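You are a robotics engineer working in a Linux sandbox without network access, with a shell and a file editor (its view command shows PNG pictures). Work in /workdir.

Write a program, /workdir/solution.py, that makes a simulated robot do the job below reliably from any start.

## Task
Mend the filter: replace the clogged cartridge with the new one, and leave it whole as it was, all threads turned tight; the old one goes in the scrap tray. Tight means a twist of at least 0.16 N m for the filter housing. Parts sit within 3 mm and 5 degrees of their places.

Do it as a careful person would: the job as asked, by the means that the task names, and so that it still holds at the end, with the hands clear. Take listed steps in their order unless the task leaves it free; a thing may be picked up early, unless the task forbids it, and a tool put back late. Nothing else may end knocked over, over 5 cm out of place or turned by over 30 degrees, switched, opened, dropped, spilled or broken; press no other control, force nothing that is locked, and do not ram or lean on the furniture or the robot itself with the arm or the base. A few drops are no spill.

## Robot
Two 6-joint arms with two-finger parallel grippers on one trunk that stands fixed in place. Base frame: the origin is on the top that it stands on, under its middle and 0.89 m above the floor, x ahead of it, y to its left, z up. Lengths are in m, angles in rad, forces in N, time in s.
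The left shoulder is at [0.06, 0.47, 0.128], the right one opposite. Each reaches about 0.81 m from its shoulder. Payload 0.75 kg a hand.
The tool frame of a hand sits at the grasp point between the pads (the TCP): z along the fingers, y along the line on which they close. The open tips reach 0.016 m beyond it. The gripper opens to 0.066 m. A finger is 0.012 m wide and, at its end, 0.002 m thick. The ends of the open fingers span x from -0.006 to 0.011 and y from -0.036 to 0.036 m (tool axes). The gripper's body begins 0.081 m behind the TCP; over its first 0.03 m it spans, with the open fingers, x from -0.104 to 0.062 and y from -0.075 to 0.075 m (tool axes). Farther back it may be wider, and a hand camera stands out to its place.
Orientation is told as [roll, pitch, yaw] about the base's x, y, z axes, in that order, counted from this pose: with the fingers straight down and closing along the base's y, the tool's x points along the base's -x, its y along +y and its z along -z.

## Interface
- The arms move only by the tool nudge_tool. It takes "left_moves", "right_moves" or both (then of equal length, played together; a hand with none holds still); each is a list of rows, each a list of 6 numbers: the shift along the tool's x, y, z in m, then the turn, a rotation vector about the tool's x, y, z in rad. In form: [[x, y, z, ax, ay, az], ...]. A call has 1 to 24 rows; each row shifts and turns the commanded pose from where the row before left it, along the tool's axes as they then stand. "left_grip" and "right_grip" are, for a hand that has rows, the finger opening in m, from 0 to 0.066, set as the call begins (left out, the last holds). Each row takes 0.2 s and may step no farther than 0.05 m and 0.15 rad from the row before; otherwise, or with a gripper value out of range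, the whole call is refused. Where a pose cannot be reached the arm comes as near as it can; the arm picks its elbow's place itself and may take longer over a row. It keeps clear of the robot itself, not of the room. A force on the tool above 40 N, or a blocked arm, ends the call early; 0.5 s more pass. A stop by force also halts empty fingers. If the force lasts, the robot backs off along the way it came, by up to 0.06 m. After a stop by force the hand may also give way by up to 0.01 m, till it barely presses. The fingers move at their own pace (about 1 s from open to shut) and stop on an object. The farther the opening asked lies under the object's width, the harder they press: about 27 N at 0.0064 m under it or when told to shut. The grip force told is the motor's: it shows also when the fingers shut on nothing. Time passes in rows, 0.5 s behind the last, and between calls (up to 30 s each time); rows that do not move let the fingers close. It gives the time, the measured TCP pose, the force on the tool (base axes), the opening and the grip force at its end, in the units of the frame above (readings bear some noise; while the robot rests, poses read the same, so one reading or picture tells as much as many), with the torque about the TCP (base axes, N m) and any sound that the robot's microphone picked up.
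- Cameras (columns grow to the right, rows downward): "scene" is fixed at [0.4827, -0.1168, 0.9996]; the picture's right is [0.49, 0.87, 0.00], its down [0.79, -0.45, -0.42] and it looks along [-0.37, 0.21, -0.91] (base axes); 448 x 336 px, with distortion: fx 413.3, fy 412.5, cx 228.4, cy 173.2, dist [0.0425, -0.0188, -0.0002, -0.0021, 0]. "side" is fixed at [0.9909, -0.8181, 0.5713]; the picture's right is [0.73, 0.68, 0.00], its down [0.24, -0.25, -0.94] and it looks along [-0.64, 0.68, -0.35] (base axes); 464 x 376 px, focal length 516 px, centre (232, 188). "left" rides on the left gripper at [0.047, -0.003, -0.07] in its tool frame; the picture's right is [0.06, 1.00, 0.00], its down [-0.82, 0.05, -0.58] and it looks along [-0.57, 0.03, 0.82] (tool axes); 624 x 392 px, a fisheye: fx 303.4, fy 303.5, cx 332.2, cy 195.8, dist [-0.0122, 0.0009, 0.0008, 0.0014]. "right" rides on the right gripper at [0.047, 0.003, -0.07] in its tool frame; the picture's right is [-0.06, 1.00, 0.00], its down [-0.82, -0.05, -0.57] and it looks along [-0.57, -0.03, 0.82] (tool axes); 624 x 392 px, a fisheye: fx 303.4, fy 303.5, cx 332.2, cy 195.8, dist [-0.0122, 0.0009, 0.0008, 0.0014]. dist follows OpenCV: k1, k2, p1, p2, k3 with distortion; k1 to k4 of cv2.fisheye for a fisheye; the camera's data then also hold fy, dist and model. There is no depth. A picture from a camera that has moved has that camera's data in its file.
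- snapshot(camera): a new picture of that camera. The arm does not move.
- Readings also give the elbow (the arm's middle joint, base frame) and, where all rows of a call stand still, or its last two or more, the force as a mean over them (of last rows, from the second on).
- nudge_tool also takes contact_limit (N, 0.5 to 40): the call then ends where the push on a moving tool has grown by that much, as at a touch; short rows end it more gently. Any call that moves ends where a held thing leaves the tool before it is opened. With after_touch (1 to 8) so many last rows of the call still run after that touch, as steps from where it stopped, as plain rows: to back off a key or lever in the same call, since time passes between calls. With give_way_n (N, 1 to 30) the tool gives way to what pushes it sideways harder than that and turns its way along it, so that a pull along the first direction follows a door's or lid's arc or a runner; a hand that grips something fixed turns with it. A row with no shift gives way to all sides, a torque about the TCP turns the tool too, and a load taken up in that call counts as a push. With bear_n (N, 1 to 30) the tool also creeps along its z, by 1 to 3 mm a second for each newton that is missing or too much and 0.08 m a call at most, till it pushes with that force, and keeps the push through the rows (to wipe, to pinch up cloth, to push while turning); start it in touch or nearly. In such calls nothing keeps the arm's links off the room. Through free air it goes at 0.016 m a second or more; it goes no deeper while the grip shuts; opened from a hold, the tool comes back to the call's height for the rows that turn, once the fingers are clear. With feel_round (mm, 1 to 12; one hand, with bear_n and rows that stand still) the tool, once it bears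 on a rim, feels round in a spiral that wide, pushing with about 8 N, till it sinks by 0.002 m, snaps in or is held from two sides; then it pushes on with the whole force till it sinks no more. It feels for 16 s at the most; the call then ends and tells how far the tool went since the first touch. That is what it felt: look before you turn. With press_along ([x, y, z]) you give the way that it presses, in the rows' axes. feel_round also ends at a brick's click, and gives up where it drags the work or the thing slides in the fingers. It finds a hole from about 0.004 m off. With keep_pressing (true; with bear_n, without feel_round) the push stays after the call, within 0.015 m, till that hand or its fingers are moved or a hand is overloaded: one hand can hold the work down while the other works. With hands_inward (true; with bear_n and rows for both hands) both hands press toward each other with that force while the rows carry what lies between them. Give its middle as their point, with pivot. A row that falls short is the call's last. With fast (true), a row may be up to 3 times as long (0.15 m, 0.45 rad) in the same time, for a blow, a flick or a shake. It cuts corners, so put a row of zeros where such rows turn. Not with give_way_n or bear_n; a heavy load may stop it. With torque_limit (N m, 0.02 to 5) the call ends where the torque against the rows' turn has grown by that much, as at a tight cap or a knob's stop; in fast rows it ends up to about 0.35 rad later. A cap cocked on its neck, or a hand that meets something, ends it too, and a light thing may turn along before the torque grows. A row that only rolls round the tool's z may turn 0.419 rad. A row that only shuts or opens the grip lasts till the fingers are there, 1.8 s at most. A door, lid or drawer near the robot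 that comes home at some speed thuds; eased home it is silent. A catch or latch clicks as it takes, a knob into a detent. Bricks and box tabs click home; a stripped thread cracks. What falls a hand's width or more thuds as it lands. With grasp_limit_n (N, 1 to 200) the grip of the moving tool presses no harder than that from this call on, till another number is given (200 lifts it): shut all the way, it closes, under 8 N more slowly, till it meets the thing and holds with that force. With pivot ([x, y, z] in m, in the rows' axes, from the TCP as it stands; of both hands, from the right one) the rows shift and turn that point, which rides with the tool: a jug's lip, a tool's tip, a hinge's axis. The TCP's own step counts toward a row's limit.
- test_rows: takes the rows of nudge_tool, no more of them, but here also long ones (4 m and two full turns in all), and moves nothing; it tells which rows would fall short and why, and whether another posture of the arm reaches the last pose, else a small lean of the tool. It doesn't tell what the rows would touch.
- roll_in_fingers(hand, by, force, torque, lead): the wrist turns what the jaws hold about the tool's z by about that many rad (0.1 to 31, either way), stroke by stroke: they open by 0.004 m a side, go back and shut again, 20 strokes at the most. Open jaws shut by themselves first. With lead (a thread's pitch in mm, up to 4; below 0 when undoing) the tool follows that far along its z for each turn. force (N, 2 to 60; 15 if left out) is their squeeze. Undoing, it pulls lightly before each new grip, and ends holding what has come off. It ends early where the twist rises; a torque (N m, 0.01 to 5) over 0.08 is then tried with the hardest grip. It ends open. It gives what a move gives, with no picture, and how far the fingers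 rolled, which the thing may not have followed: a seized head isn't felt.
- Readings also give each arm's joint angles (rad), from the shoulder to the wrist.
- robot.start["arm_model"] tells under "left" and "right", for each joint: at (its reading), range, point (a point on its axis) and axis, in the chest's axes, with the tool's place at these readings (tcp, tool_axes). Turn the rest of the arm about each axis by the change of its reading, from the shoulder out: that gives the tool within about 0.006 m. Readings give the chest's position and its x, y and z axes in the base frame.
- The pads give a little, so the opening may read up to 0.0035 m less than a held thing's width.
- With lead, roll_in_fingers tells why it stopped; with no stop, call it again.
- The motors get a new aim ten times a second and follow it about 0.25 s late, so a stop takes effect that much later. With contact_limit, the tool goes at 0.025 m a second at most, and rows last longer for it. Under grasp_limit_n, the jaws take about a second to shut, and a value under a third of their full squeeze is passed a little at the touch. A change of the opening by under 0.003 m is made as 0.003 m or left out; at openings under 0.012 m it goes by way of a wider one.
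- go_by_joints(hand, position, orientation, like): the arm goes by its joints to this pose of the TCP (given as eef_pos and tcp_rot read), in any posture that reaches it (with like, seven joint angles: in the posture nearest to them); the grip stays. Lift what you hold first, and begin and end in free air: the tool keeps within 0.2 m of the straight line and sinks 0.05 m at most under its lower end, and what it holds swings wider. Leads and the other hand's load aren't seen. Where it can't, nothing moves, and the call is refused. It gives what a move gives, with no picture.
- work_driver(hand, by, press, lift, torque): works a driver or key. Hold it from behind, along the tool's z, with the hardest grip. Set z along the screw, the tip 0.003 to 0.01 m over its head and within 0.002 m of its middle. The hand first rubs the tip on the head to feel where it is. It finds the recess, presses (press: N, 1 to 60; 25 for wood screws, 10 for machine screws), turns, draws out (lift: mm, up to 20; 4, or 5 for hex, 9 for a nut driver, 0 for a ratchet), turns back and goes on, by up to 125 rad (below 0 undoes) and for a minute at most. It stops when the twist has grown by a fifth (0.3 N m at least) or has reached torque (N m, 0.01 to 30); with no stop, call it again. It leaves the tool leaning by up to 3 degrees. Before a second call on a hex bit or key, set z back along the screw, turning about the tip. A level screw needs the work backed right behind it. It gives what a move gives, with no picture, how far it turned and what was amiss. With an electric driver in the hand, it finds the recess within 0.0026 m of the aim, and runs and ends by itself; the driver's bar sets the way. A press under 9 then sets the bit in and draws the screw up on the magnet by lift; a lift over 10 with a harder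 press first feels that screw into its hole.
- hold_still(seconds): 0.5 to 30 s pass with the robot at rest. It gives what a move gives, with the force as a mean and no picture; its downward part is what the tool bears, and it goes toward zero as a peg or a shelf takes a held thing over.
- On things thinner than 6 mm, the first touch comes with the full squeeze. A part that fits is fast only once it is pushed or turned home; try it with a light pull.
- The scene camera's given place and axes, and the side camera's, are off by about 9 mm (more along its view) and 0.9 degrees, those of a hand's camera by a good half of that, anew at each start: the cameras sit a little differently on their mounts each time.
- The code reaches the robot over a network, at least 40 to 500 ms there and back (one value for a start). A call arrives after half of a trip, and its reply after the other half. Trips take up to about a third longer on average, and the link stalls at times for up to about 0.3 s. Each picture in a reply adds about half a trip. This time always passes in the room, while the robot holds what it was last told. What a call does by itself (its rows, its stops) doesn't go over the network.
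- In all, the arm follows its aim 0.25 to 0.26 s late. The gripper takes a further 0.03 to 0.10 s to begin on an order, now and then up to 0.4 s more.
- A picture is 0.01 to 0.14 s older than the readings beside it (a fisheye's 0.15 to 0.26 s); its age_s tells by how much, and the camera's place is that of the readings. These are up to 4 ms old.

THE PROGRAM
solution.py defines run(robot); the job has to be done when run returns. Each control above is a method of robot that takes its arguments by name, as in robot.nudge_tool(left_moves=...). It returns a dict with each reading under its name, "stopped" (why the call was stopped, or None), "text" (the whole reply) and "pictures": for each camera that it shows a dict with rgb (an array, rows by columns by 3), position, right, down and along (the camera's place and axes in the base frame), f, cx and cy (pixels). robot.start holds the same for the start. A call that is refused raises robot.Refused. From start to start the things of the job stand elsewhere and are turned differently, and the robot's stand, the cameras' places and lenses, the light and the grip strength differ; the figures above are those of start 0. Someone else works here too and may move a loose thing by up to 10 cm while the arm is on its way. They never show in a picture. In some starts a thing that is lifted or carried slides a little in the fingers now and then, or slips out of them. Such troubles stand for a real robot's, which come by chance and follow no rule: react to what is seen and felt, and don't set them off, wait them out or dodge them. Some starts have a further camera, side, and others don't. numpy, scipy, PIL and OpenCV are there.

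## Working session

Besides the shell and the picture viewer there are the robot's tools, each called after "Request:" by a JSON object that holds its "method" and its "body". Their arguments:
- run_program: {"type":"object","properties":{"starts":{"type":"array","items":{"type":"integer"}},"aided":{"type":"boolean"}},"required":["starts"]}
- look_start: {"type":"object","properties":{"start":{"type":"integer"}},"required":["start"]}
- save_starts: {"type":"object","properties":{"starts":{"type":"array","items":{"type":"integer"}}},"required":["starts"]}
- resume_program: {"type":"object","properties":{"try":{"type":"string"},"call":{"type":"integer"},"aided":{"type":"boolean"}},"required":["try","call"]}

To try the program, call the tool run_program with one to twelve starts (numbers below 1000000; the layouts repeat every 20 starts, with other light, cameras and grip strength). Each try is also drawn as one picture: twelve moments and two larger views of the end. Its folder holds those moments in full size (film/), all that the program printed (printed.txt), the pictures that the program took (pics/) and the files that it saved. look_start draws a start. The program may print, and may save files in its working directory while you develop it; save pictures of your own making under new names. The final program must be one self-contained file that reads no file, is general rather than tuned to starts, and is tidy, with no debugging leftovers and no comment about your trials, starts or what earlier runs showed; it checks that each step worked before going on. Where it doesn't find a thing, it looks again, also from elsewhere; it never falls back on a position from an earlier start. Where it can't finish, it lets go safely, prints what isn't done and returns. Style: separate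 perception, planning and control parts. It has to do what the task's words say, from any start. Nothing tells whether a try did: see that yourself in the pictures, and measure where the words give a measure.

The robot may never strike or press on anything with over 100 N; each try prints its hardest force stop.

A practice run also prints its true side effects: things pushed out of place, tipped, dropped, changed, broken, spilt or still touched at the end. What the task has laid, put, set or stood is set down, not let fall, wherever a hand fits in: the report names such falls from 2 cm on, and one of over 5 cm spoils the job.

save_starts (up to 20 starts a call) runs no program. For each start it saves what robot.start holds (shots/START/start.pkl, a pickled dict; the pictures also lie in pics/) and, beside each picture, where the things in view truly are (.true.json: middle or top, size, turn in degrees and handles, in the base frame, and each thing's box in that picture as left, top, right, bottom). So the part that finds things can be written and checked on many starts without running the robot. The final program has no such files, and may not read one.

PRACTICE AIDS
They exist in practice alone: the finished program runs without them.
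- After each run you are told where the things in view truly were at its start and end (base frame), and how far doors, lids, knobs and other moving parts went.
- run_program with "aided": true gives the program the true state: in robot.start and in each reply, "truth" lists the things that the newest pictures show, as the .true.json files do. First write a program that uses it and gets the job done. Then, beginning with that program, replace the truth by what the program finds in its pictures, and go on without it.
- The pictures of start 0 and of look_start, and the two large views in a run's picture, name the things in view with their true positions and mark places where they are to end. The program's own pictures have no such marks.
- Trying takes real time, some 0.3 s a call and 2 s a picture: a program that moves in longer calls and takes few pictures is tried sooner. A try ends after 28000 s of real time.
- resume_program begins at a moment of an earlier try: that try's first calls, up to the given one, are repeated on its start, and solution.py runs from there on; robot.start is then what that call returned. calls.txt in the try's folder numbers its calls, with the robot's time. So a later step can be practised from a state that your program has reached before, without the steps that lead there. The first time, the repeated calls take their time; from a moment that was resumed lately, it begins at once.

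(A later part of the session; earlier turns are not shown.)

```bash
cd /workdir && cat src/b_see.py
```

```text
# ============================================================== perception

CHANNELS = {
    "dark": lambda r, g, b: -100 * np.log(r + g + b + 60),
    "blue": lambda r, g, b: b - r,
    "brown": lambda r, g, b: 0.4 * r + 0.6 * g - b,
}
BLEED = {"dark": 0.55, "blue": 0.4, "brown": 0.3}  # pixels by which blur eats into the darker side of an edge


class View:
    """A picture with the place and axes (rows: right, down, along) of its camera."""

    def __init__(self, picture, origin=None, axes=None):
        self.picture = picture
        self.rgb = cv2.GaussianBlur(np.asarray(picture["rgb"], np.float32), (0, 0), 0.7)
        self.origin = np.array(picture["position"] if origin is None else origin, float)
        self.axes = np.array([picture[k] for k in ("right", "down", "along")] if axes is None else axes, float)
        self.layers = {name: mix(*cv2.split(self.rgb)) for name, mix in CHANNELS.items()}
        self.clear = np.zeros(self.rgb.shape[:2], np.float32)
        self.clear[2:-2, 2:-2] = 1

    def project(self, points):
        x, y, z = np.moveaxis((points - self.origin) @ self.axes.T, -1, 0)
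        lens, k = self.picture, self.picture.get("dist")
        if lens.get("model") == "fisheye":
            radius = np.maximum(np.hypot(x, y), 1e-9)
            angle = np.arctan2(radius, z)
            scale = angle * np.polyval([k[3], k[2], k[1], k[0], 1], np.minimum(angle, 1.4) ** 2) / radius
            x, y = x * scale, y * scale
        else:
            x, y = x / np.maximum(z, 1e-3), y / np.maximum(z, 1e-3)
            if k is not None:
                r2 = np.minimum(x * x + y * y, 1.5)
                scale = np.polyval([k[4], k[1], k[0], 1], r2)
                x, y = (x * scale + 2 * k[2] * x * y + k[3] * (r2 + 2 * x * x),
                        y * scale + k[2] * (r2 + 2 * y * y) + 2 * k[3] * x * y)
        return np.stack([lens["f"] * x + lens["cx"], lens.get("fy", lens["f"]) * y + lens["cy"]], -1)

    @staticmethod
    def sample(image, pixels):
        flat = np.float32(pixels).reshape(-1, 2)
        table = np.resize(flat, (len(flat) // 512 + 1, 512, 2))
        values = cv2.remap(image, table, None, cv2.INTER_LINEAR, borderMode=cv2.BORDER_REPLICATE)
        return values.reshape(-1, *image.shape[2:])[:len(flat)].reshape(pixels.shape[:-1] + image.shape[2:])

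    def shows(self, pixels):
        return self.sample(self.clear, pixels) > 0.99

    def cover(self, polygon, margin):
        """Leave out the part of the picture inside a polygon of pixels, and a margin round it."""
        polygon = np.int32(np.round(np.clip(polygon, -5000, 5000)))
        cv2.fillPoly(self.clear, [polygon], 0)
        cv2.polylines(self.clear, [polygon], True, 0, 2 * margin - 1)

    def edges(self, channel, sign, pixels, normals, reach):
        """Offsets along the normals to where the channel falls (sign 1), rises (-1) or changes (0) most
        steeply, and how steeply."""
        ticks = np.arange(-reach - 1, reach + 1.1, 0.5)
        profile = self.sample(self.layers[channel], pixels[:, None] + ticks[:, None] * normals[:, None])
        signed = profile[:, :-2] - profile[:, 2:]
        fall = sign * signed if sign else np.abs(signed)
        peaks = (fall[:, 1:-1] >= fall[:, :-2]) & (fall[:, 1:-1] > fall[:, 2:])
        ticks, rows = ticks[2:-2], np.arange(len(pixels))
        best = np.argmax(peaks * fall[:, 1:-1] * np.exp(-0.7 * (ticks / reach) ** 2), axis=1)
        before, peak, after = (fall[rows, best + i] for i in range(3))
        shift = 0.25 * (after - before) / np.maximum(2 * peak - before - after, 1e-3)
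        bleed = BLEED[channel] * np.sign(signed[rows, best + 1])
        return ticks[best] + np.clip(shift, -0.25, 0.25) + bleed, peak * peaks[rows, best]


# ---- round parts

@dataclass(frozen=True)
class Contour:
    """An edge of a round part at a depth under its top: the "near" or "far" arc of a circle, or the two
    "sides" from there down to end. The channel is higher inside than outside (sign 1), lower (-1) or either.
    A "band" is a near arc seen from the side; its inside is toward the top."""
    kind: str
    radius: float
    depth: float
    channel: str
    sign: int = 1
    end: float = 0.0
    flutes: float = 0.0


@dataclass(frozen=True)
class Shape:
    """A round part: its outer size, the contours of its head and those of its body, which show its lean."""
    name: str
    radius: float
    length: float
    head: tuple
    body: tuple = ()

    @property
    def contours(self):
        return self.head + self.body


FLUTES = 12
HOUSING = Shape("housing", 0.031, 0.136, (
    Contour("far", 0.0193, 0.0018, "dark", 0, flutes=0.0006),
    Contour("near", 0.0176, 0.0, "dark", -1, flutes=0.0006),
    Contour("sides", 0.0198, 0.005, "dark", end=0.019),
    Contour("near", 0.0193, 0.0222, "dark", flutes=0.0006),
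    Contour("near", 0.0291, 0.0235, "dark", 0),
    Contour("near", 0.031, 0.0288, "dark", 0)), (
    Contour("sides", 0.031, 0.035, "dark", 0, end=0.13),))
NEW = Shape("new cartridge", 0.021, 0.105, (
    Contour("far", 0.0207, 0.001, "blue"),
    Contour("near", 0.0205, 0.0075, "blue")), (
    Contour("near", 0.0205, 0.0903, "blue", -1),
    Contour("sides", 0.0205, 0.02, "blue", -1, end=0.088)))
OLD = Shape("clogged cartridge", 0.021, 0.105, (
    Contour("far", 0.0207, 0.001, "dark", 0),
    Contour("near", 0.0205, 0.0075, "brown", -1)), (
    Contour("near", 0.0205, 0.0903, "brown"),
    Contour("sides", 0.0205, 0.02, "brown", end=0.088)))
NECK = Shape("neck", 0.0275, 0.012, (
    Contour("far", 0.0275, 0.0, "blue"),
    Contour("near", 0.0275, 0.012, "blue")))
FOOT = Shape("housing's foot", 0.031, -0.107, (
    Contour("near", 0.031, 0.0, "blue", -1),), (
    Contour("near", 0.031, -0.107, "dark", 0),
    Contour("sides", 0.031, -0.003, "dark", 0, end=-0.1)))
LYING = {
    HOUSING: replace(HOUSING, head=(
        Contour("band", 0.0193, 0.001, "dark", -1),
        Contour("sides", 0.0198, 0.003, "dark", end=0.019),
        Contour("band", 0.0193, 0.0222, "dark")), body=(
        Contour("band", 0.031, 0.136, "dark", 0),
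        Contour("sides", 0.031, 0.03, "dark", 0, end=0.13))),
    NEW: replace(NEW, head=(
        Contour("band", 0.0205, 0.0075, "blue"),
        Contour("band", 0.0205, 0.0903, "blue", -1),
        Contour("sides", 0.0202, 0.012, "dark", 0, end=0.086)), body=(
        Contour("band", 0.0205, 0.0005, "dark", 0),
        Contour("band", 0.0205, 0.0005, "blue", -1),
        Contour("band", 0.0205, 0.1045, "dark", 0),
        Contour("band", 0.0205, 0.1045, "blue"))),
    OLD: replace(OLD, head=(
        Contour("band", 0.0205, 0.0075, "brown", -1),
        Contour("band", 0.0205, 0.0903, "brown"),
        Contour("sides", 0.0202, 0.012, "brown", end=0.086)), body=(
        Contour("band", 0.0205, 0.0005, "dark", 0),
        Contour("band", 0.0205, 0.1045, "dark", 0)))}


def trace(contour, pose, eye, count):
    """Points on a contour as seen from eye, and their outward directions. pose.top may hold many places."""
    sight = eye - pose.top
    toward = sight - (sight @ pose.axis)[..., None] * pose.axis + 1e-9
    grazing = np.arccos(np.minimum(contour.radius / np.linalg.norm(toward, axis=-1), 1))[..., None]
    share = (np.arange(count) + 0.5) / count
    depth = np.full(count, contour.depth)
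    if contour.kind in ("near", "band"):
        angle = grazing * (2 * share - 1) * 0.92
    elif contour.kind == "far":
        angle = np.pi + (np.pi - grazing) * (2 * share - 1) * 0.97
    else:
        angle = grazing * np.sign(share - 0.5)
        depth = contour.depth + (contour.end - contour.depth) * (2 * share % 1)
    toward = unit(toward)[..., None, :]
    outward = np.cos(angle)[..., None] * toward + np.sin(angle)[..., None] * np.cross(pose.axis, toward)
    radius = contour.radius
    if contour.flutes and pose.spin:
        bearing = np.arctan2(outward[..., 1], outward[..., 0])
        radius = radius + contour.flutes * np.cos(FLUTES * (bearing - pose.spin))[..., None]
    points = pose.top[..., None, :] - depth[:, None] * pose.axis + radius * outward
    return points, np.broadcast_to(-pose.axis, points.shape) if contour.kind == "band" else outward


def hide_part(view, shape, pose, depth=None):
    """Leave out what a part covers in the picture, down to a depth under its top."""
    rims = [trace(Contour(kind, shape.radius, d, ""), pose, view.origin, 20)[0]
            for kind in ("near", "far") for d in (0.0, depth or shape.length)]
    view.cover(cv2.convexHull(np.float32(view.project(np.concatenate(rims))))[:, 0], 2)


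def contrast(view, contours, pose, slack):
    """How well the picture differs from just inside to just outside the contours, from -1 to 1."""
    total, seen = 0.0, 0.0
    for contour in contours:
        points, outward = trace(contour, pose, view.origin, 14)
        inner, outer = view.project(points - slack * outward), view.project(points + slack * outward)
        layer, shown = view.layers[contour.channel], view.shows(outer)
        step = view.sample(layer, inner) - view.sample(layer, outer)
        step = contour.sign * step if contour.sign else np.abs(step)
        total += (step / (np.abs(step) + 25) * shown).sum(-1)
        seen += shown.sum(-1)
    return total / np.maximum(seen, 9 * len(contours))


def fit_contours(view, shape, pose, lean_doubt, height_doubt=0.02):
    """Move a pose till the shape's contours lie on edges of the picture."""
    sideways = np.linalg.svd(pose.axis[None])[2][1:]
    doubt = np.array([0.02, 0.02, height_doubt, lean_doubt, lean_doubt, 0.3])

    def posed(change):
        return Pose(pose.top + change[:3], unit(pose.axis + change[3:5] @ sideways), spin and spin + change[5])

    def traced(change):
        return np.stack([trace(contour, posed(change), view.origin, 48) for contour in shape.contours], 1)

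    change, spin = np.zeros(6), 0.0
    for lap, reach in enumerate((4, 3, 3, 2, 2, 2)):
        points, outward = traced(change)
        pixels = view.project(points)
        axis, top = posed(change).axis, posed(change).top
        along = np.array([axis + 0 * at if contour.kind == "sides" else unit(np.cross(axis, at - top))
                          for contour, at in zip(shape.contours, points)])
        normals = unit((view.project(points + 1e-4 * along) - pixels)[..., ::-1] * [1, -1])
        outside = ((view.project(points + 1e-4 * outward) - pixels) * normals).sum(-1)
        normals *= np.sign(outside)[..., None]
        offsets, strength = np.hstack([view.edges(contour.channel, contour.sign, at, across, reach)
                                       for contour, at, across in zip(shape.contours, pixels, normals)])
        spacing = np.minimum(np.linalg.norm(np.gradient(pixels, axis=1), axis=-1) / 2, 1)
        shown = (spacing * view.shows(pixels)).ravel()
        trust = np.clip((strength - 2) / 8, 0, 1) * shown
        slopes = np.array([((view.project(traced(change + 1e-5 * e)[0]) - pixels) * normals).sum(-1).ravel() / 1e-5
                           for e in np.eye(6)])
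        misses = offsets
        for _ in range(5):
            weighted = slopes * trust / (1 + (misses / (0.3 * reach)) ** 2) ** 2
            step = np.linalg.solve(weighted @ slopes.T + np.diag(doubt ** -2), weighted @ offsets - change / doubt ** 2)
            misses = offsets - step @ slopes
        change += step
        if lap == 1 and shape.contours[0].flutes:
            bearing = np.arctan2(outward[..., 1], outward[..., 0]).ravel()
            fluted = np.repeat([contour.flutes for contour in shape.contours], 48)
            spin = np.angle(np.sum(fluted * trust * misses * np.exp(1j * FLUTES * bearing))) / FLUTES + 2 * np.pi
    agrees = (np.abs(misses) < 0.8) & (strength > 3)
    return replace(posed(change), support=(shown * agrees).sum() / max(shown.sum(), 14 * len(shape.contours)))


def best_places(scores, places, count, apart):
    """The places with the highest scores, no two of them closer than apart."""
    scores, places, chosen = scores.ravel().copy(), places.reshape(-1, 3), []
    for _ in range(count):
        chosen.append(places[np.argmax(scores)])
        scores[np.linalg.norm(places - chosen[-1], axis=-1) < apart] = -np.inf
    return chosen


def likely_tops(view, shape, guess, reach, count):
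    places = grid(guess.top, reach, 0.002 if reach < 0.05 else 0.003)
    return best_places(contrast(view, shape.head, Pose(places, guess.axis), 0.003), places, count, 0.01)


def search(view, shape, guess, reach, lean_doubt, height_doubt=0.02):
    """The pose of the shape that fits the picture best, with its top within about reach of the guess."""
    leans = unit(grid(guess.axis, 1.5 * lean_doubt, 0.025).reshape(-1, 3))
    poses = [fit_contours(view, shape, guess, lean_doubt, height_doubt)]
    for place in likely_tops(view, shape, guess, reach, 4):
        depths = 1 + np.linspace(-1, 1, 13) * min(0.15, height_doubt / np.linalg.norm(place - view.origin))
        near = view.origin + (grid(place, 0.004, 0.001) - view.origin) * depths[:, None, None, None]
        for top in best_places(contrast(view, shape.head, Pose(near, guess.axis), 0.001), near, 2, 0.01):
            poses.append(fit_contours(view, shape, Pose(top, guess.axis), lean_doubt, height_doubt))
            if shape.body and poses[-1].support < 0.75:
                axis = max(leans, key=lambda lean: contrast(view, shape.contours, Pose(top, lean), 0.0015))
                poses.append(fit_contours(view, shape, Pose(top, axis), lean_doubt, height_doubt))
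        if max(pose.support for pose in poses) > 0.65:
            break
    return fit_contours(view, shape, max(poses, key=lambda pose: pose.support), lean_doubt, height_doubt)


def search_in_fingers(view, shape, pos, rot):
    """The pose that fits best for a part that has slid or tipped between the fingers of a tool at (pos, rot)."""
    tops = grid([0.0, 0.0, 0.0], 0.014, 0.001).reshape(-1, 3)[:, [0, 2, 1]] @ rot.T + pos
    guesses = []
    for tilt in np.arange(-0.7, 0.71, 0.05):
        axis = rot @ [np.sin(tilt), 0, -np.cos(tilt)]
        scores = contrast(view, shape.contours, Pose(tops, axis), 0.001)
        guesses.append(Pose(tops[np.argmax(scores)], axis, support=scores.max()))
    guesses.sort(key=lambda guess: -guess.support)
    return max((fit_contours(view, shape, guess, 0.04, 0.004) for guess in guesses[:6]), key=lambda fit: fit.support)


def search_lying(view, shape, middles):
    """The pose that fits best for a part that lies on its side, with its middle over one of some places."""
    shape, guesses = LYING[shape], []
    for yaw in np.arange(0, 2 * np.pi, 0.2):
        tops = middles.reshape(-1, 3) * [1, 1, 0] + (shape.radius + 0.003) * UP + shape.length / 2 * heading(yaw)
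        scores = contrast(view, shape.head, Pose(tops, heading(yaw)), 0.004)
        guesses.append(Pose(tops[np.argmax(scores)], heading(yaw), support=scores.max()))
    guesses.sort(key=lambda guess: -guess.support)
    return max((search(view, shape, guess, 0.004, 0.08, 0.01) for guess in guesses[:6]), key=lambda fit: fit.support)


# ---- the hand's own fingers

FINGER_OUTLINE = np.array([[0.012, 0.007, 0.0012], [0.0092, 0, 0.016], [-0.0012, 0, 0.016], [-0.0042, 0, -0.0036]])


def finger_outlines(gap):
    """Both fingertips as the hand's camera sees them, in tool axes: back, end and inner edge."""
    return np.array([(FINGER_OUTLINE + [0, gap / 2, 0]) * [1, side, 1] for side in (-1, 1)])


def hide_fingers(view, outlines):
    for back, corner, heel, inner in view.project(outlines):
        beyond = corner + unit(back - corner) * 600
        view.cover([beyond, corner, heel, heel + unit(inner - heel) * 600, beyond + [0, 600]], 3)


def seat_camera(view, gap):
    """Where the fingertips show that a hand's camera really sits: its place and axes, like the view's in
    tool axes, and how well the worst edges agree with them."""
    corners = finger_outlines(gap)
    points = corners[:, :-1, None] + np.linspace(0.15, 0.85, 10)[:, None] * np.diff(corners, axis=1)[:, :, None]
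    normals = unit(np.diff(view.project(corners), axis=1)[..., ::-1] * [1, -1]) * np.array([1, -1])[:, None, None]
    points, normals = points.reshape(-1, 3), np.repeat(normals.reshape(-1, 2), 10, axis=0)
    shifts = grid(np.zeros(3), 0.014, 0.001) + np.arange(-0.016, 0.017, 0.002)[:, None, None, None] * UP
    pixels, layer = view.project(points[::3] - shifts.reshape(-1, 1, 3)), view.layers["dark"]
    step = view.sample(layer, pixels - 3 * normals[::3]) - view.sample(layer, pixels + 3 * normals[::3])
    seat = np.r_[shifts.reshape(-1, 3)[np.argmax((step / (np.abs(step) + 25)).sum(-1))], 0, 0, 0]

    def seen_from(change):
        return view.project((points - view.origin - change[:3]) @ turn(change[3:]) + view.origin)

    def misses(change):
        return np.r_[((seen_from(change) - found) * normals).sum(-1) * (strength > 8), change[3:] * [200, 200, 40]]

    for reach in (5, 3, 2):
        pixels = seen_from(seat)
        offsets, strength = view.edges("dark", 1, pixels, normals, reach)
        found = pixels + offsets[:, None] * normals
        seat = least_squares(misses, seat, loss="soft_l1", f_scale=0.7, x_scale=0.001).x
    agrees = (np.abs(misses(seat)[:-3]) < 1.2) & (strength > 8)
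    return view.origin + seat[:3], view.axes @ turn(seat[3:]).T, np.sort(agrees.reshape(6, -1).mean(-1))[:2].mean()


# ---- the counter, seen from above

CELL = 0.004
COUNTER = grid([0.16, 0.0, 0.0], 0.48, CELL)[60:-60]
SCRAP_TRAY = ("red", (0.17, 0.13), 0.02)  # colour, size and mean height
SPARES_TRAY = ("blue", (0.16, 0.12), 0.006)


def from_above(view, height):
    """Masks over COUNTER, at a height, of what a picture shows there."""
    pixels = view.project(COUNTER + height * UP)
    rgb, shown = view.sample(view.rgb, pixels) + 5, view.shows(pixels)
    light = shown & (rgb.min(-1) > 0.65 * rgb.max(-1)) & (rgb.max(-1) > 90)
    rgb /= np.median(rgb[light], axis=0) if light.any() else 255
    r, g, b = cv2.split(rgb)
    level = cv2.GaussianBlur(np.log(g), (0, 0), 0.6)
    rough = np.abs(level - cv2.medianBlur(level, 5)) + np.hypot(*np.gradient(level))
    return {"shown": shown,
            "red": shown & (r > 1.8 * g) & (r > 0.25),
            "blue": shown & (b > 1.5 * r) & (b - r > 0.2),
            "bare": shown & (rgb.min(-1) > 0.72 * rgb.max(-1)) & (g > 0.55) & (rough < 0.06)}


def find_tray(views, colour, size, height):
    """The middle of a tray's floor, or None where the pictures don't show enough of it."""
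    votes = np.zeros(COUNTER.shape[:2], np.float32)
    for view in views:
        masks = from_above(view, height)
        votes += masks[colour] * 1.0 - masks["bare"]
    votes, patch, fits = np.clip(votes, -1, 1), grid(np.zeros(3), 0.13, CELL), []
    for yaw in np.arange(0, np.pi, 0.1):
        beyond = (np.abs(patch @ turn(yaw * UP))[..., :2] - np.array(size) / 2).max(-1)
        inside = np.float32(beyond < 0)
        scores = cv2.filter2D(votes, -1, inside / inside.sum(), borderType=cv2.BORDER_CONSTANT)
        fits.append((scores.max(), COUNTER.reshape(-1, 3)[np.argmax(scores)]))
    score, middle = max(fits, key=lambda fit: fit[0])
    return middle if score > 0.4 else None


def room_on_counter(views):
    """For each place of COUNTER, how far the pictures show bare counter all round it."""
    bare = np.any([from_above(view, 0.0)["bare"] for view in views], axis=0)
    return cv2.distanceTransform(np.pad(np.uint8(bare), 1), cv2.DIST_L2, 5)[1:-1, 1:-1] * CELL
```

```bash
cd /workdir && cat src/c_arm.py src/d_handle.py
```

```text
# ================================================================= control

JOINTS = [0, 1, 3, 4, 5, 6]  # the readings hold a seventh joint that this arm doesn't have
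SHOULDER, WRIST = 1, [3, 4]
PLAY = np.array([0.005, 0.009, 0.007, 0.0015, 0.0025, 0.004])  # how far friction lets a joint trail its aim
OFFSET_DOUBT = np.array([0.01, 0.012, 0.015, 0.035, 0.045, 0.03])  # how far a joint may lie from its reading
WRIST_LIMIT = 2.13
STILL = [0.0] * 6
OPEN = 0.066
GOOD_FIT = 0.45


class Trouble(Exception):
    """A step can't be finished."""


class Slipped(Trouble):
    """The held part has left the fingers."""


@dataclass(frozen=True)
class Sighting:
    """A part's pose in tool axes, and the joints' readings at which it was seen."""
    joints: np.ndarray
    pose: Pose


class Linkage:
    """Where an arm's joints put its tool, and back."""

    def __init__(self, model, chest):
        self.zero = np.array(model["at"])[JOINTS]
        self.axes = unit(np.array(model["axis"])[JOINTS])
        self.points = np.array(model["point"])[JOINTS] + chest
        self.tcp = np.array(model["tcp"]) + chest
        self.rot = turn(turn_vector(np.transpose(model["tool_axes"])))
        self.shoulder, elbow, wrist = self.points[[1, 2, 4]]
        self.stretch = 0.975 * (np.linalg.norm(elbow - self.shoulder) + np.linalg.norm(wrist - elbow))
        self.hand = np.linalg.norm(self.tcp - wrist)

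    def chain(self, joints):
        """The tool's place and axes, and how each joint shifts and turns it."""
        rot, shift, axes, points = np.eye(3), np.zeros(3), [], []
        for axis, point, angle in zip(self.axes, self.points, joints - self.zero):
            axes.append(rot @ axis)
            points.append(rot @ point + shift)
            step = turn(axes[-1] * angle)
            rot, shift = step @ rot, step @ (shift - points[-1]) + points[-1]
        tcp = rot @ self.tcp + shift
        return tcp, rot @ self.rot, np.vstack([np.cross(axes, tcp - points).T, np.transpose(axes)])

    def tool(self, joints):
        return self.chain(joints)[:2]

    def solve(self, pos, rot, joints):
        for _ in range(30):
            at, axes, slopes = self.chain(joints)
            step = np.linalg.lstsq(slopes, np.r_[pos - at, turn_vector(rot @ axes.T)], rcond=1e-3)[0]
            joints = joints + step / max(1, np.abs(step).max() / 0.3)
            if np.abs(step).max() < 0.002:
                break
        return joints

    def bearing(self, point):
        """The yaw that points from the shoulder to a place."""
        return np.arctan2(point[1] - self.shoulder[1], point[0] - self.shoulder[0])

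    def within_reach(self, pos, rot, joints):
        """The joints for a pose, with the fingers leaned outward as far as the arm needs to get there."""
        outward = turn(0.005 * np.cross(heading(self.bearing(pos)), UP))
        for _ in range(240):
            if np.linalg.norm(pos - self.hand * rot[:, 2] - self.shoulder) < self.stretch:
                joints = self.solve(pos, rot, joints)
                if joints[4] < WRIST_LIMIT:
                    return joints
            rot = outward @ rot
        raise Trouble("a place is out of reach")


class Arm:
    """One arm with its hand and camera. It learns from what the camera sees how far the joints lie from
    their readings, so all places given to it or told by it are true places in the base frame."""

    def __init__(self, robot, side):
        self.robot, self.side = robot, side
        self.linkage = Linkage(robot.start["arm_model"][side], np.array(robot.start["chest position"]))
        self.inward = -np.sign(self.linkage.shoulder[1])
        self.offsets, self.doubt = np.zeros(6), np.diag(OFFSET_DOUBT ** 2)
        self.joints = self.linkage.zero
        self.read(robot.start)
        self.aim, self.lags = self.joints, np.array([-PLAY, PLAY])
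        view, (pos, rot) = View(robot.start["pictures"][side]), self.pose()
        self.given_mount = self.mount = (view.origin - pos) @ rot, view.axes @ rot
        self.seating, self.drags = 0.5, []
        self.shape = self.held = None

    # ---- readings

    def read(self, reply):
        rot = Rotation.from_euler("xyz", reply[self.side + "_tcp_rot"]).as_matrix() @ FINGERS_DOWN
        joints = np.array(reply[self.side + "_joint angles"])[JOINTS]
        joints = self.linkage.solve(np.array(reply[self.side + "_eef_pos"]), rot, joints)
        self.doubt = self.doubt + np.diag(OFFSET_DOUBT ** 2) * 0.1 * np.abs(joints - self.joints)[:5].max()
        self.joints, self.gap = joints, reply[self.side + "_finger_gap"]
        self.torque = np.array(reply[self.side + "_ft_torque"]) @ rot[:, 2]

    def pose(self):
        return self.linkage.tool(self.joints + self.offsets)

    def load(self):
        """Where the held part is."""
        return self.held.out_of(*self.pose())

    def foot(self):
        """Where the held part's lower end is."""
        return self.load().below(self.shape.length)

    def doubts(self):
        """How far the tool's lean and its height may be off."""
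        slopes = self.linkage.chain(self.joints)[2]
        spread = np.sqrt(np.diag(slopes @ self.doubt @ slopes.T))
        return spread[3:5].max(), spread[2]

    # ---- moving

    def send(self, rows, grip=None, **options):
        """Play rows; tell why they were stopped, or None."""
        if grip is not None:
            options[self.side + "_grip"] = float(grip)
        for first in range(0, len(rows), 24):
            self.reply = self.robot.nudge_tool(**{self.side + "_moves": rows[first:first + 24]}, **options)
            self.read(self.reply)
            stopped = self.reply["stopped"] or ("out of reach" if "out of reach" in self.reply["text"] else None)
            if stopped:
                self.aim = self.joints
            if self.held and (self.gap < 0.03 or "left the tool" in str(stopped)):
                raise Slipped(f"the {self.shape.name} has slipped out of the fingers")
            if stopped:
                return stopped
        return None

    def follow(self, path, free=True, **options):
        """Take the joints' readings along a path, each joint led by the lag that it has in the way it goes.
        In free air the lags are learnt, and a stop is a trouble; else tell why it was stopped, or None."""
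        start, lag, ways, rows = self.joints, self.aim - self.joints, np.zeros(6, int), []
        at, along = self.linkage.tool(self.aim)
        for before, joints in zip([start] + path, path):
            ways = np.where(np.abs(joints - before) > 0.0008 / len(path), np.int32(np.sign(joints - before)), ways)
            self.aim = joints + np.choose(ways + 1, [self.lags[0], lag, self.lags[1]])
            to, turned = self.linkage.tool(self.aim)
            row = np.r_[(to - at) @ along, turn_vector(along.T @ turned)]
            parts = int(max(np.linalg.norm(row[:3]) / 0.048, np.linalg.norm(row[3:]) / 0.145)) + 1
            rows += [(row / parts).tolist()] * parts
            at, along = to, turned
        stopped = self.send(rows + [STILL] * 2, **options)
        if free and stopped:
            raise Trouble(f"the {self.side} arm was stopped: {stopped}")
        if free:
            self.learn_lags(ways, np.abs(self.joints - start)[:5].max())
        return stopped

    def learn_lags(self, ways, travel):
        for joint in np.flatnonzero(ways):
            way, lags = int(ways[joint] > 0), self.lags[:, joint]
            miss = self.aim[joint] - self.joints[joint] - lags[way]
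            lags[way] += 0.8 * miss
            width = (lags[way] - lags[1 - way] - miss * min(0.8, travel / 0.3)) * ways[joint]
            lags[1 - way] = lags[way] - ways[joint] * np.clip(width, PLAY[joint], 3 * PLAY[joint])

    def go(self, pos, rot, pace=0.035, **options):
        """Move the tool straight to a pose."""
        start, axes = self.pose()
        way, twist, path = pos - start, turn_vector(rot @ axes.T), [self.joints + self.offsets]
        count = int(np.ceil(1.5 * max(np.linalg.norm(way) / pace, np.linalg.norm(twist) / 0.09))) + 2
        for share in np.arange(1, count + 1) / count:
            share = share ** 2 * (3 - 2 * share)
            path.append(self.linkage.within_reach(start + share * way, turn(share * twist) @ axes, path[-1]))
        return self.follow([joints - self.offsets for joints in path[1:]], **options)

    def settle(self, pos, rot, within, pace=0.035):
        """Move the tool to a pose through free air, and again while it falls short."""
        for _ in range(3):
            self.go(pos, rot, pace)
            if np.linalg.norm(self.pose()[0] - pos) < within:
                return

    def swing(self, joints, angles, **options):
        """Turn some joints a little, while friction holds the others."""
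        step = np.zeros(6)
        step[joints] = angles
        count = int(np.abs(step).max() / 0.01) + 2
        return self.follow([self.joints + step * (i + 1) / count for i in range(count)], **options)

    def slopes(self, point):
        """How each joint shifts a point that rides with the tool."""
        pos, _, slopes = self.linkage.chain(self.joints + self.offsets)
        return slopes[:3] + np.cross(slopes[3:].T, point - pos).T

    def landing(self, point, height):
        """Where a point that rides with the tool comes to a height if only the shoulder turns."""
        arc = self.slopes(point)[:, SHOULDER]
        return point + arc * (height - point[2]) / arc[2]

    def trim(self, point, target, within):
        """Bring a point that rides with the tool over a target, with the wrist, which has the least play."""
        for _ in range(4):
            miss = (target - point())[:2]
            if np.linalg.norm(miss) < within:
                return
            self.swing(WRIST, np.clip(np.linalg.solve(self.slopes(point())[:2, WRIST], miss), -0.03, 0.03))

    def dip(self, point, height):
        """Lower a point that rides with the tool to a height or onto what is there, with the shoulder alone."""
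        self.swing(SHOULDER, (height - point[2]) / self.slopes(point)[2, SHOULDER], free=False)

    def roll(self, angle, pace=0.3):
        """Turn the tool about its own z; above 0 tightens."""
        count = int(abs(angle) / pace) + 1
        self.aim = self.aim + np.eye(6)[5] * angle * np.sign(self.linkage.axes[5] @ self.linkage.rot[:, 2])
        self.send([[0.0, 0.0, 0.0, 0.0, 0.0, angle / count]] * count + [STILL] * 2)
        if not self.held:
            self.drags.append(abs(self.torque))

    def twist(self):
        """How hard the hand tightens what it holds, without the wrist's own friction."""
        return -self.torque - np.median(self.drags)

    def grip(self, opening):
        self.shape = self.held = None
        self.send([STILL], opening)

    def carrying(self, foot):
        """The tool's pose that holds its part upright with the lower end at a place. The hand faces away from
        the shoulder; with a part held crosswise it needs more room, and faces ahead."""
        rot = tool_axes(self.linkage.bearing(foot) if self.held.axis[2] < -0.75 else 0.0)
        tilt = np.cross(rot @ self.held.axis, UP)
        rot = turn(unit(tilt + 1e-9) * np.arccos(np.clip(rot[2] @ self.held.axis, -1, 1))) @ rot
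        return foot - rot @ self.held.below(self.shape.length), rot

    # ---- looking

    def look(self):
        """A new picture of the hand's camera, with the fingers left out."""
        picture = self.robot.snapshot(camera=self.side)["pictures"][self.side]
        view, (origin, axes) = View(picture), self.given_mount
        rot = turn(turn_vector(view.axes.T @ axes))
        self.joints = self.linkage.solve(view.origin - rot @ origin, rot, self.joints)
        if self.seating < 0.8 and self.gap > 0.055:
            *mount, seating = seat_camera(View(picture, origin, axes), self.gap)
            if seating > self.seating:
                self.mount, self.seating = mount, seating
        pos, rot = self.pose()
        view = View(picture, pos + rot @ self.mount[0], self.mount[1] @ rot.T)
        hide_fingers(view, pos + finger_outlines(self.gap) @ rot.T)
        return view

    def sight(self, view, shape, top, reach, height_doubt=0.002):
        """Find a standing part within reach of where its top is expected in the newest view, or None."""
        lean_doubt, own_height_doubt = self.doubts()
        found = search(view, shape, Pose(top, UP), reach, lean_doubt + 0.01, own_height_doubt + height_doubt)
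        return Sighting(self.joints, found.into(*self.pose())) if found.support > GOOD_FIT else None

    def place(self, sighting, height=None, offsets=None):
        """Where a sighted part is; if its height is known, where the line of sight meets that."""
        pos, rot = self.linkage.tool(sighting.joints + (self.offsets if offsets is None else offsets))
        pose, eye = sighting.pose.out_of(pos, rot), pos + rot @ self.mount[0]
        if height is None:
            return pose
        return replace(pose, top=eye + (pose.top - eye) * (height - eye[2]) / (pose.top[2] - eye[2]))

    def learn(self, misfit, noise):
        """Change the joints' offsets so that misfit(offsets) shrinks, unless it is too great to believe."""
        miss = misfit(self.offsets)
        slopes = np.transpose([(misfit(self.offsets + 1e-4 * e) - miss) / 1e-4 for e in np.eye(6)])
        weight = np.linalg.inv(slopes @ self.doubt @ slopes.T + noise ** 2 * np.eye(len(miss)))
        if miss @ weight @ miss < 16:
            gain = self.doubt @ slopes.T @ weight
            self.offsets, self.doubt = self.offsets - gain @ miss, self.doubt - gain @ slopes @ self.doubt

    def learn_from(self, sighting, shape, height, earlier=None):
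        """Learn from a part that stands upright, at a known height, and has not moved since an earlier sighting."""
        distance = np.linalg.norm(sighting.pose.top - self.mount[0])
        if shape.body and sighting.pose.support > 0.65:
            self.learn(lambda offsets: self.place(sighting, None, offsets).axis[:2], 0.005 + 0.06 * distance)
        self.learn(lambda offsets: self.place(sighting, None, offsets).top[2:] - height, 0.2 * distance ** 2)
        if earlier:
            self.learn(lambda offsets: (self.place(sighting, height, offsets).top
                                        - self.place(earlier, height, offsets).top)[:2], 0.001)


# ============================================= planning: handling one part

PLATE_HEIGHT = 0.025
RIM_HEIGHT = 0.037
TRAY_FLOOR = 0.004
SPOUT_HEIGHT = 0.196
TRAVEL_HEIGHT = 0.25
TRUNK_ROOM = 0.125
VIEWPOINTS = ((-0.035, 0), (-0.11, 0), (-0.05, 0.08), (-0.05, -0.08), (0.04, 0))  # ahead and aside
VIEWPOINTS_PAST_LOAD = ((-0.045, 0.09), (-0.045, -0.09), (-0.12, 0.09), (-0.12, -0.09))


class Part:
    """What is known of a standing part: its pose, whether it surely stands upright with its top at that
    height, and an arm's last sighting of it there."""

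    def __init__(self, shape, top):
        self.shape = shape
        self.move_to(top)

    def move_to(self, top, sure=True):
        self.top, self.axis, self.sure, self.sightings = np.array(top), UP, sure, {}


class Lost(Trouble):
    """A part isn't seen standing anywhere near."""

    def __init__(self, part):
        super().__init__(f"the {part.shape.name} can't be found")
        self.part = part


def observe(arm, part, reach, view=None):
    """Look for a part near where it was; tell whether it was found."""
    height, earlier = part.top[2] if part.sure else None, part.sightings.get(arm.side)
    guess = arm.place(earlier, height).top if earlier else part.top
    sighting = arm.sight(view or arm.look(), part.shape, guess, reach, 0.002 if part.sure else 0.015)
    if sighting:
        if part.sure:
            arm.learn_from(sighting, part.shape, height, earlier)
        pose = arm.place(sighting, height)
        part.top, part.axis, part.sightings = pose.top, UP if part.sure else pose.axis, {arm.side: sighting}
    return bool(sighting)


def way_to_neck(arm, foot):
    """The way from the housing's foot, held near a place by the other arm, to the neck under it, or None."""
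    view = arm.look()
    housing = arm.sight(view, FOOT, foot, 0.04)
    if not housing:
        return None
    hide_part(view, FOOT, arm.place(housing))
    neck = arm.sight(view, NECK, arm.place(housing).below(foot[2] - RIM_HEIGHT), 0.012)
    return neck and arm.place(neck, RIM_HEIGHT).top - arm.place(housing, foot[2]).top


def travel(arm, pos, rot):
    """Go to a pose over the tops of all things."""
    start, axes = arm.pose()
    if level_distance(start, pos) > 0.03 and start[2] < TRAVEL_HEIGHT - 0.02:
        arm.go(at_height(start, TRAVEL_HEIGHT), axes)
    arm.go(pos, rot)


def rest(arm):
    travel(arm, np.array([0.3, -0.42 * arm.inward, 0.33]), tool_axes(0))


def show_fingertips(arm, place):
    """Show the hand's camera its fingertips against the counter, from more sides if need be."""
    for back, yaw in ((0.04, 1.9), (0.04, 1.3), (0.12, 2.1), (0.12, 1.5), (0.04, 0.7), (0.12, 0.9)):
        if arm.seating >= 0.8:
            return
        over = place - back * heading(arm.linkage.bearing(place))
        travel(arm, at_height(over, TRAVEL_HEIGHT), tool_axes(yaw * arm.inward))
        arm.look()


def spot(arm, part, yaw):
    """Find a part from above, past what the hand holds; where it isn't where it was, look all round."""
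    around, level = part.top, arm.foot()[2] if arm.held else TRAVEL_HEIGHT
    for ahead, aside in VIEWPOINTS_PAST_LOAD if arm.held else VIEWPOINTS:
        over = at_height(around + ahead * heading(yaw) + aside * heading(yaw - arm.inward * np.pi / 2), level)
        if aside and level_distance(over, np.zeros(3)) < TRUNK_ROOM:
            continue
        if arm.held:
            carry(arm, over)
            view = check_load(arm)
        else:
            travel(arm, over, tool_axes(yaw))
            view = arm.look()
        if observe(arm, part, 0.04, view) or observe(arm, part, 0.14, view):
            return
    raise Lost(part)


def centre(arm, part, rot):
    """Bring the open fingers round the top of a part."""
    if np.linalg.norm(arm.pose()[0] - part.top) > 0.0025 or np.linalg.norm(arm.pose()[1] - rot) > 0.02:
        arm.settle(part.top, rot, 0.0025, 0.02)
    arm.trim(lambda: arm.pose()[0], part.top, 0.001)


def straddle(arm, part, yaw, lean):
    """Go down on a part, looking on the way; tell whether it is between the fingers."""
    arm.go(part.top - 0.04 * tool_axes(yaw, 0.4)[:, 2], tool_axes(yaw, lean))
    if not observe(arm, part, 0.025):
        return False
    for _ in range(3):
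        centre(arm, part, tool_axes(yaw, lean))
        if not observe(arm, part, 0.015):
            return False
        if level_distance(arm.pose()[0], part.top) < 0.0015 and abs(arm.pose()[0][2] - part.top[2]) < 0.003:
            break
    return True


def reach_for(arm, part, lean=0.0, yaw=None):
    """Find a part and get it between the fingers, turned to a yaw or else away from the shoulder."""
    def facing():
        return arm.linkage.bearing(part.top) if yaw is None else yaw
    if level_distance(arm.pose()[0], part.top) > 0.03 or not part.sightings:
        spot(arm, part, facing())
    if not straddle(arm, part, facing(), lean):
        part.sightings = {}
        raise Trouble(f"the {part.shape.name} is lost from view as the hand comes near")


def take(arm, part):
    """Shut the fingers on the part between them."""
    held = Pose(part.top, part.axis).into(*arm.pose())
    arm.grip(0)
    arm.shape, arm.held = part.shape, Pose(held.top * [1, 0, 1], unit(held.axis * [1, 0, 1]))
    if not 0.034 < arm.gap < 0.045:
        raise Slipped(f"the fingers have missed the {part.shape.name}")


def comes_free(arm):
    """Pull the held part up a little; tell whether it follows."""
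    pos, rot = arm.pose()
    arm.go(pos + 0.02 * UP, rot, 0.01, free=False)
    return arm.pose()[0][2] > pos[2] + 0.009


def check_load(arm):
    """See how the held part sits in the fingers, and return the view past it."""
    view = arm.look()
    found = search(view, arm.shape, arm.load(), 0.008, 0.03, 0.004)
    if found.support < 0.6:
        found = max(found, search_in_fingers(view, arm.shape, *arm.pose()), key=lambda pose: pose.support)
    if found.support > GOOD_FIT:
        arm.held = found.into(*arm.pose())
    hide_part(view, arm.shape, arm.load())
    return view


def carry(arm, place, within=0.02, pace=0.035):
    """Hold the part upright with its lower end at a place."""
    arm.settle(*arm.carrying(place), within, pace)


def lower(arm, place, pace=0.005):
    """Take the held part's lower end down to a place, or onto what is in the way; tell how far over it it is."""
    arm.go(*arm.carrying(place), pace, free=False)
    return arm.foot()[2] - place[2]


def release(arm):
    arm.grip(OPEN)
    pos, rot = arm.pose()
    arm.go(pos + 0.04 * UP, rot, 0.02)


def set_down(arm, part, place):
    """Stand the held part on a place, and draw the hand back."""
    carry(arm, at_height(place, arm.foot()[2]))
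    carry(arm, place + 0.04 * UP)
    check_load(arm)
    carry(arm, place + 0.012 * UP, 0.004, 0.015)
    if lower(arm, at_height(arm.foot(), place[2] - 0.005)) > 0.013:
        raise Trouble(f"the {part.shape.name} doesn't come to stand")
    part.move_to(at_height(arm.foot(), place[2] + part.shape.length))
    release(arm)
    if not observe(arm, part, 0.02):
        spot(arm, part, arm.linkage.bearing(part.top))


def stand_up(arm, part, lying, place):
    """Take a part that lies at about a pose by its top end, and stand it on a place."""
    for height in (TRAVEL_HEIGHT, 0.13):
        middle = lying.below(part.shape.length / 2)
        bearing = arm.linkage.bearing(middle)
        travel(arm, at_height(middle - 0.2 * height * heading(bearing), height), tool_axes(bearing))
        lying = search_lying(arm.look(), part.shape, grid(middle, 0.04, 0.004))
        if lying.support < GOOD_FIT:
            raise Lost(part)
    aside = np.arctan2(lying.axis @ heading(bearing + np.pi / 2), lying.axis @ heading(bearing))
    rot = tool_axes(bearing + np.clip(aside, -2.8, 2.8), -0.45)
    grasp = lying.below(0.013) - 0.004 * rot[:, 2]
    arm.go(at_height(grasp, 0.13), rot)
    arm.settle(grasp, rot, 0.003, 0.02)
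    part.top, part.axis = lying.top, lying.axis
    take(arm, part)
    arm.go(at_height(grasp, TRAVEL_HEIGHT), rot, 0.02)
    arm.go(at_height(grasp, TRAVEL_HEIGHT), tool_axes(bearing))
    arm.go(at_height(place, TRAVEL_HEIGHT), tool_axes(0))
    carry(arm, place + 0.08 * UP)
    set_down(arm, part, place)


def let_go(arm, part):
    """Lower what the hand still holds till it stands, open the fingers and note where the part is to be sought."""
    while arm.gap > 0.03 and arm.foot()[2] > -0.005 and lower(arm, arm.foot() - 0.012 * UP) < 0.006:
        pass
    stayed = level_distance(arm.pose()[0], part.top) < 0.05
    part.move_to(at_height(arm.pose()[0], part.top[2] if stayed else part.shape.length + 0.015), sure=False)
    release(arm)


def needed_lean(arm, pos):
    """How far the fingers have to lean outward to get to a place."""
    bearing = arm.linkage.bearing(pos)
    joints = arm.linkage.within_reach(pos, tool_axes(bearing), arm.joints)
    return np.arcsin(arm.linkage.tool(joints)[1][:, 2] @ heading(bearing))
```

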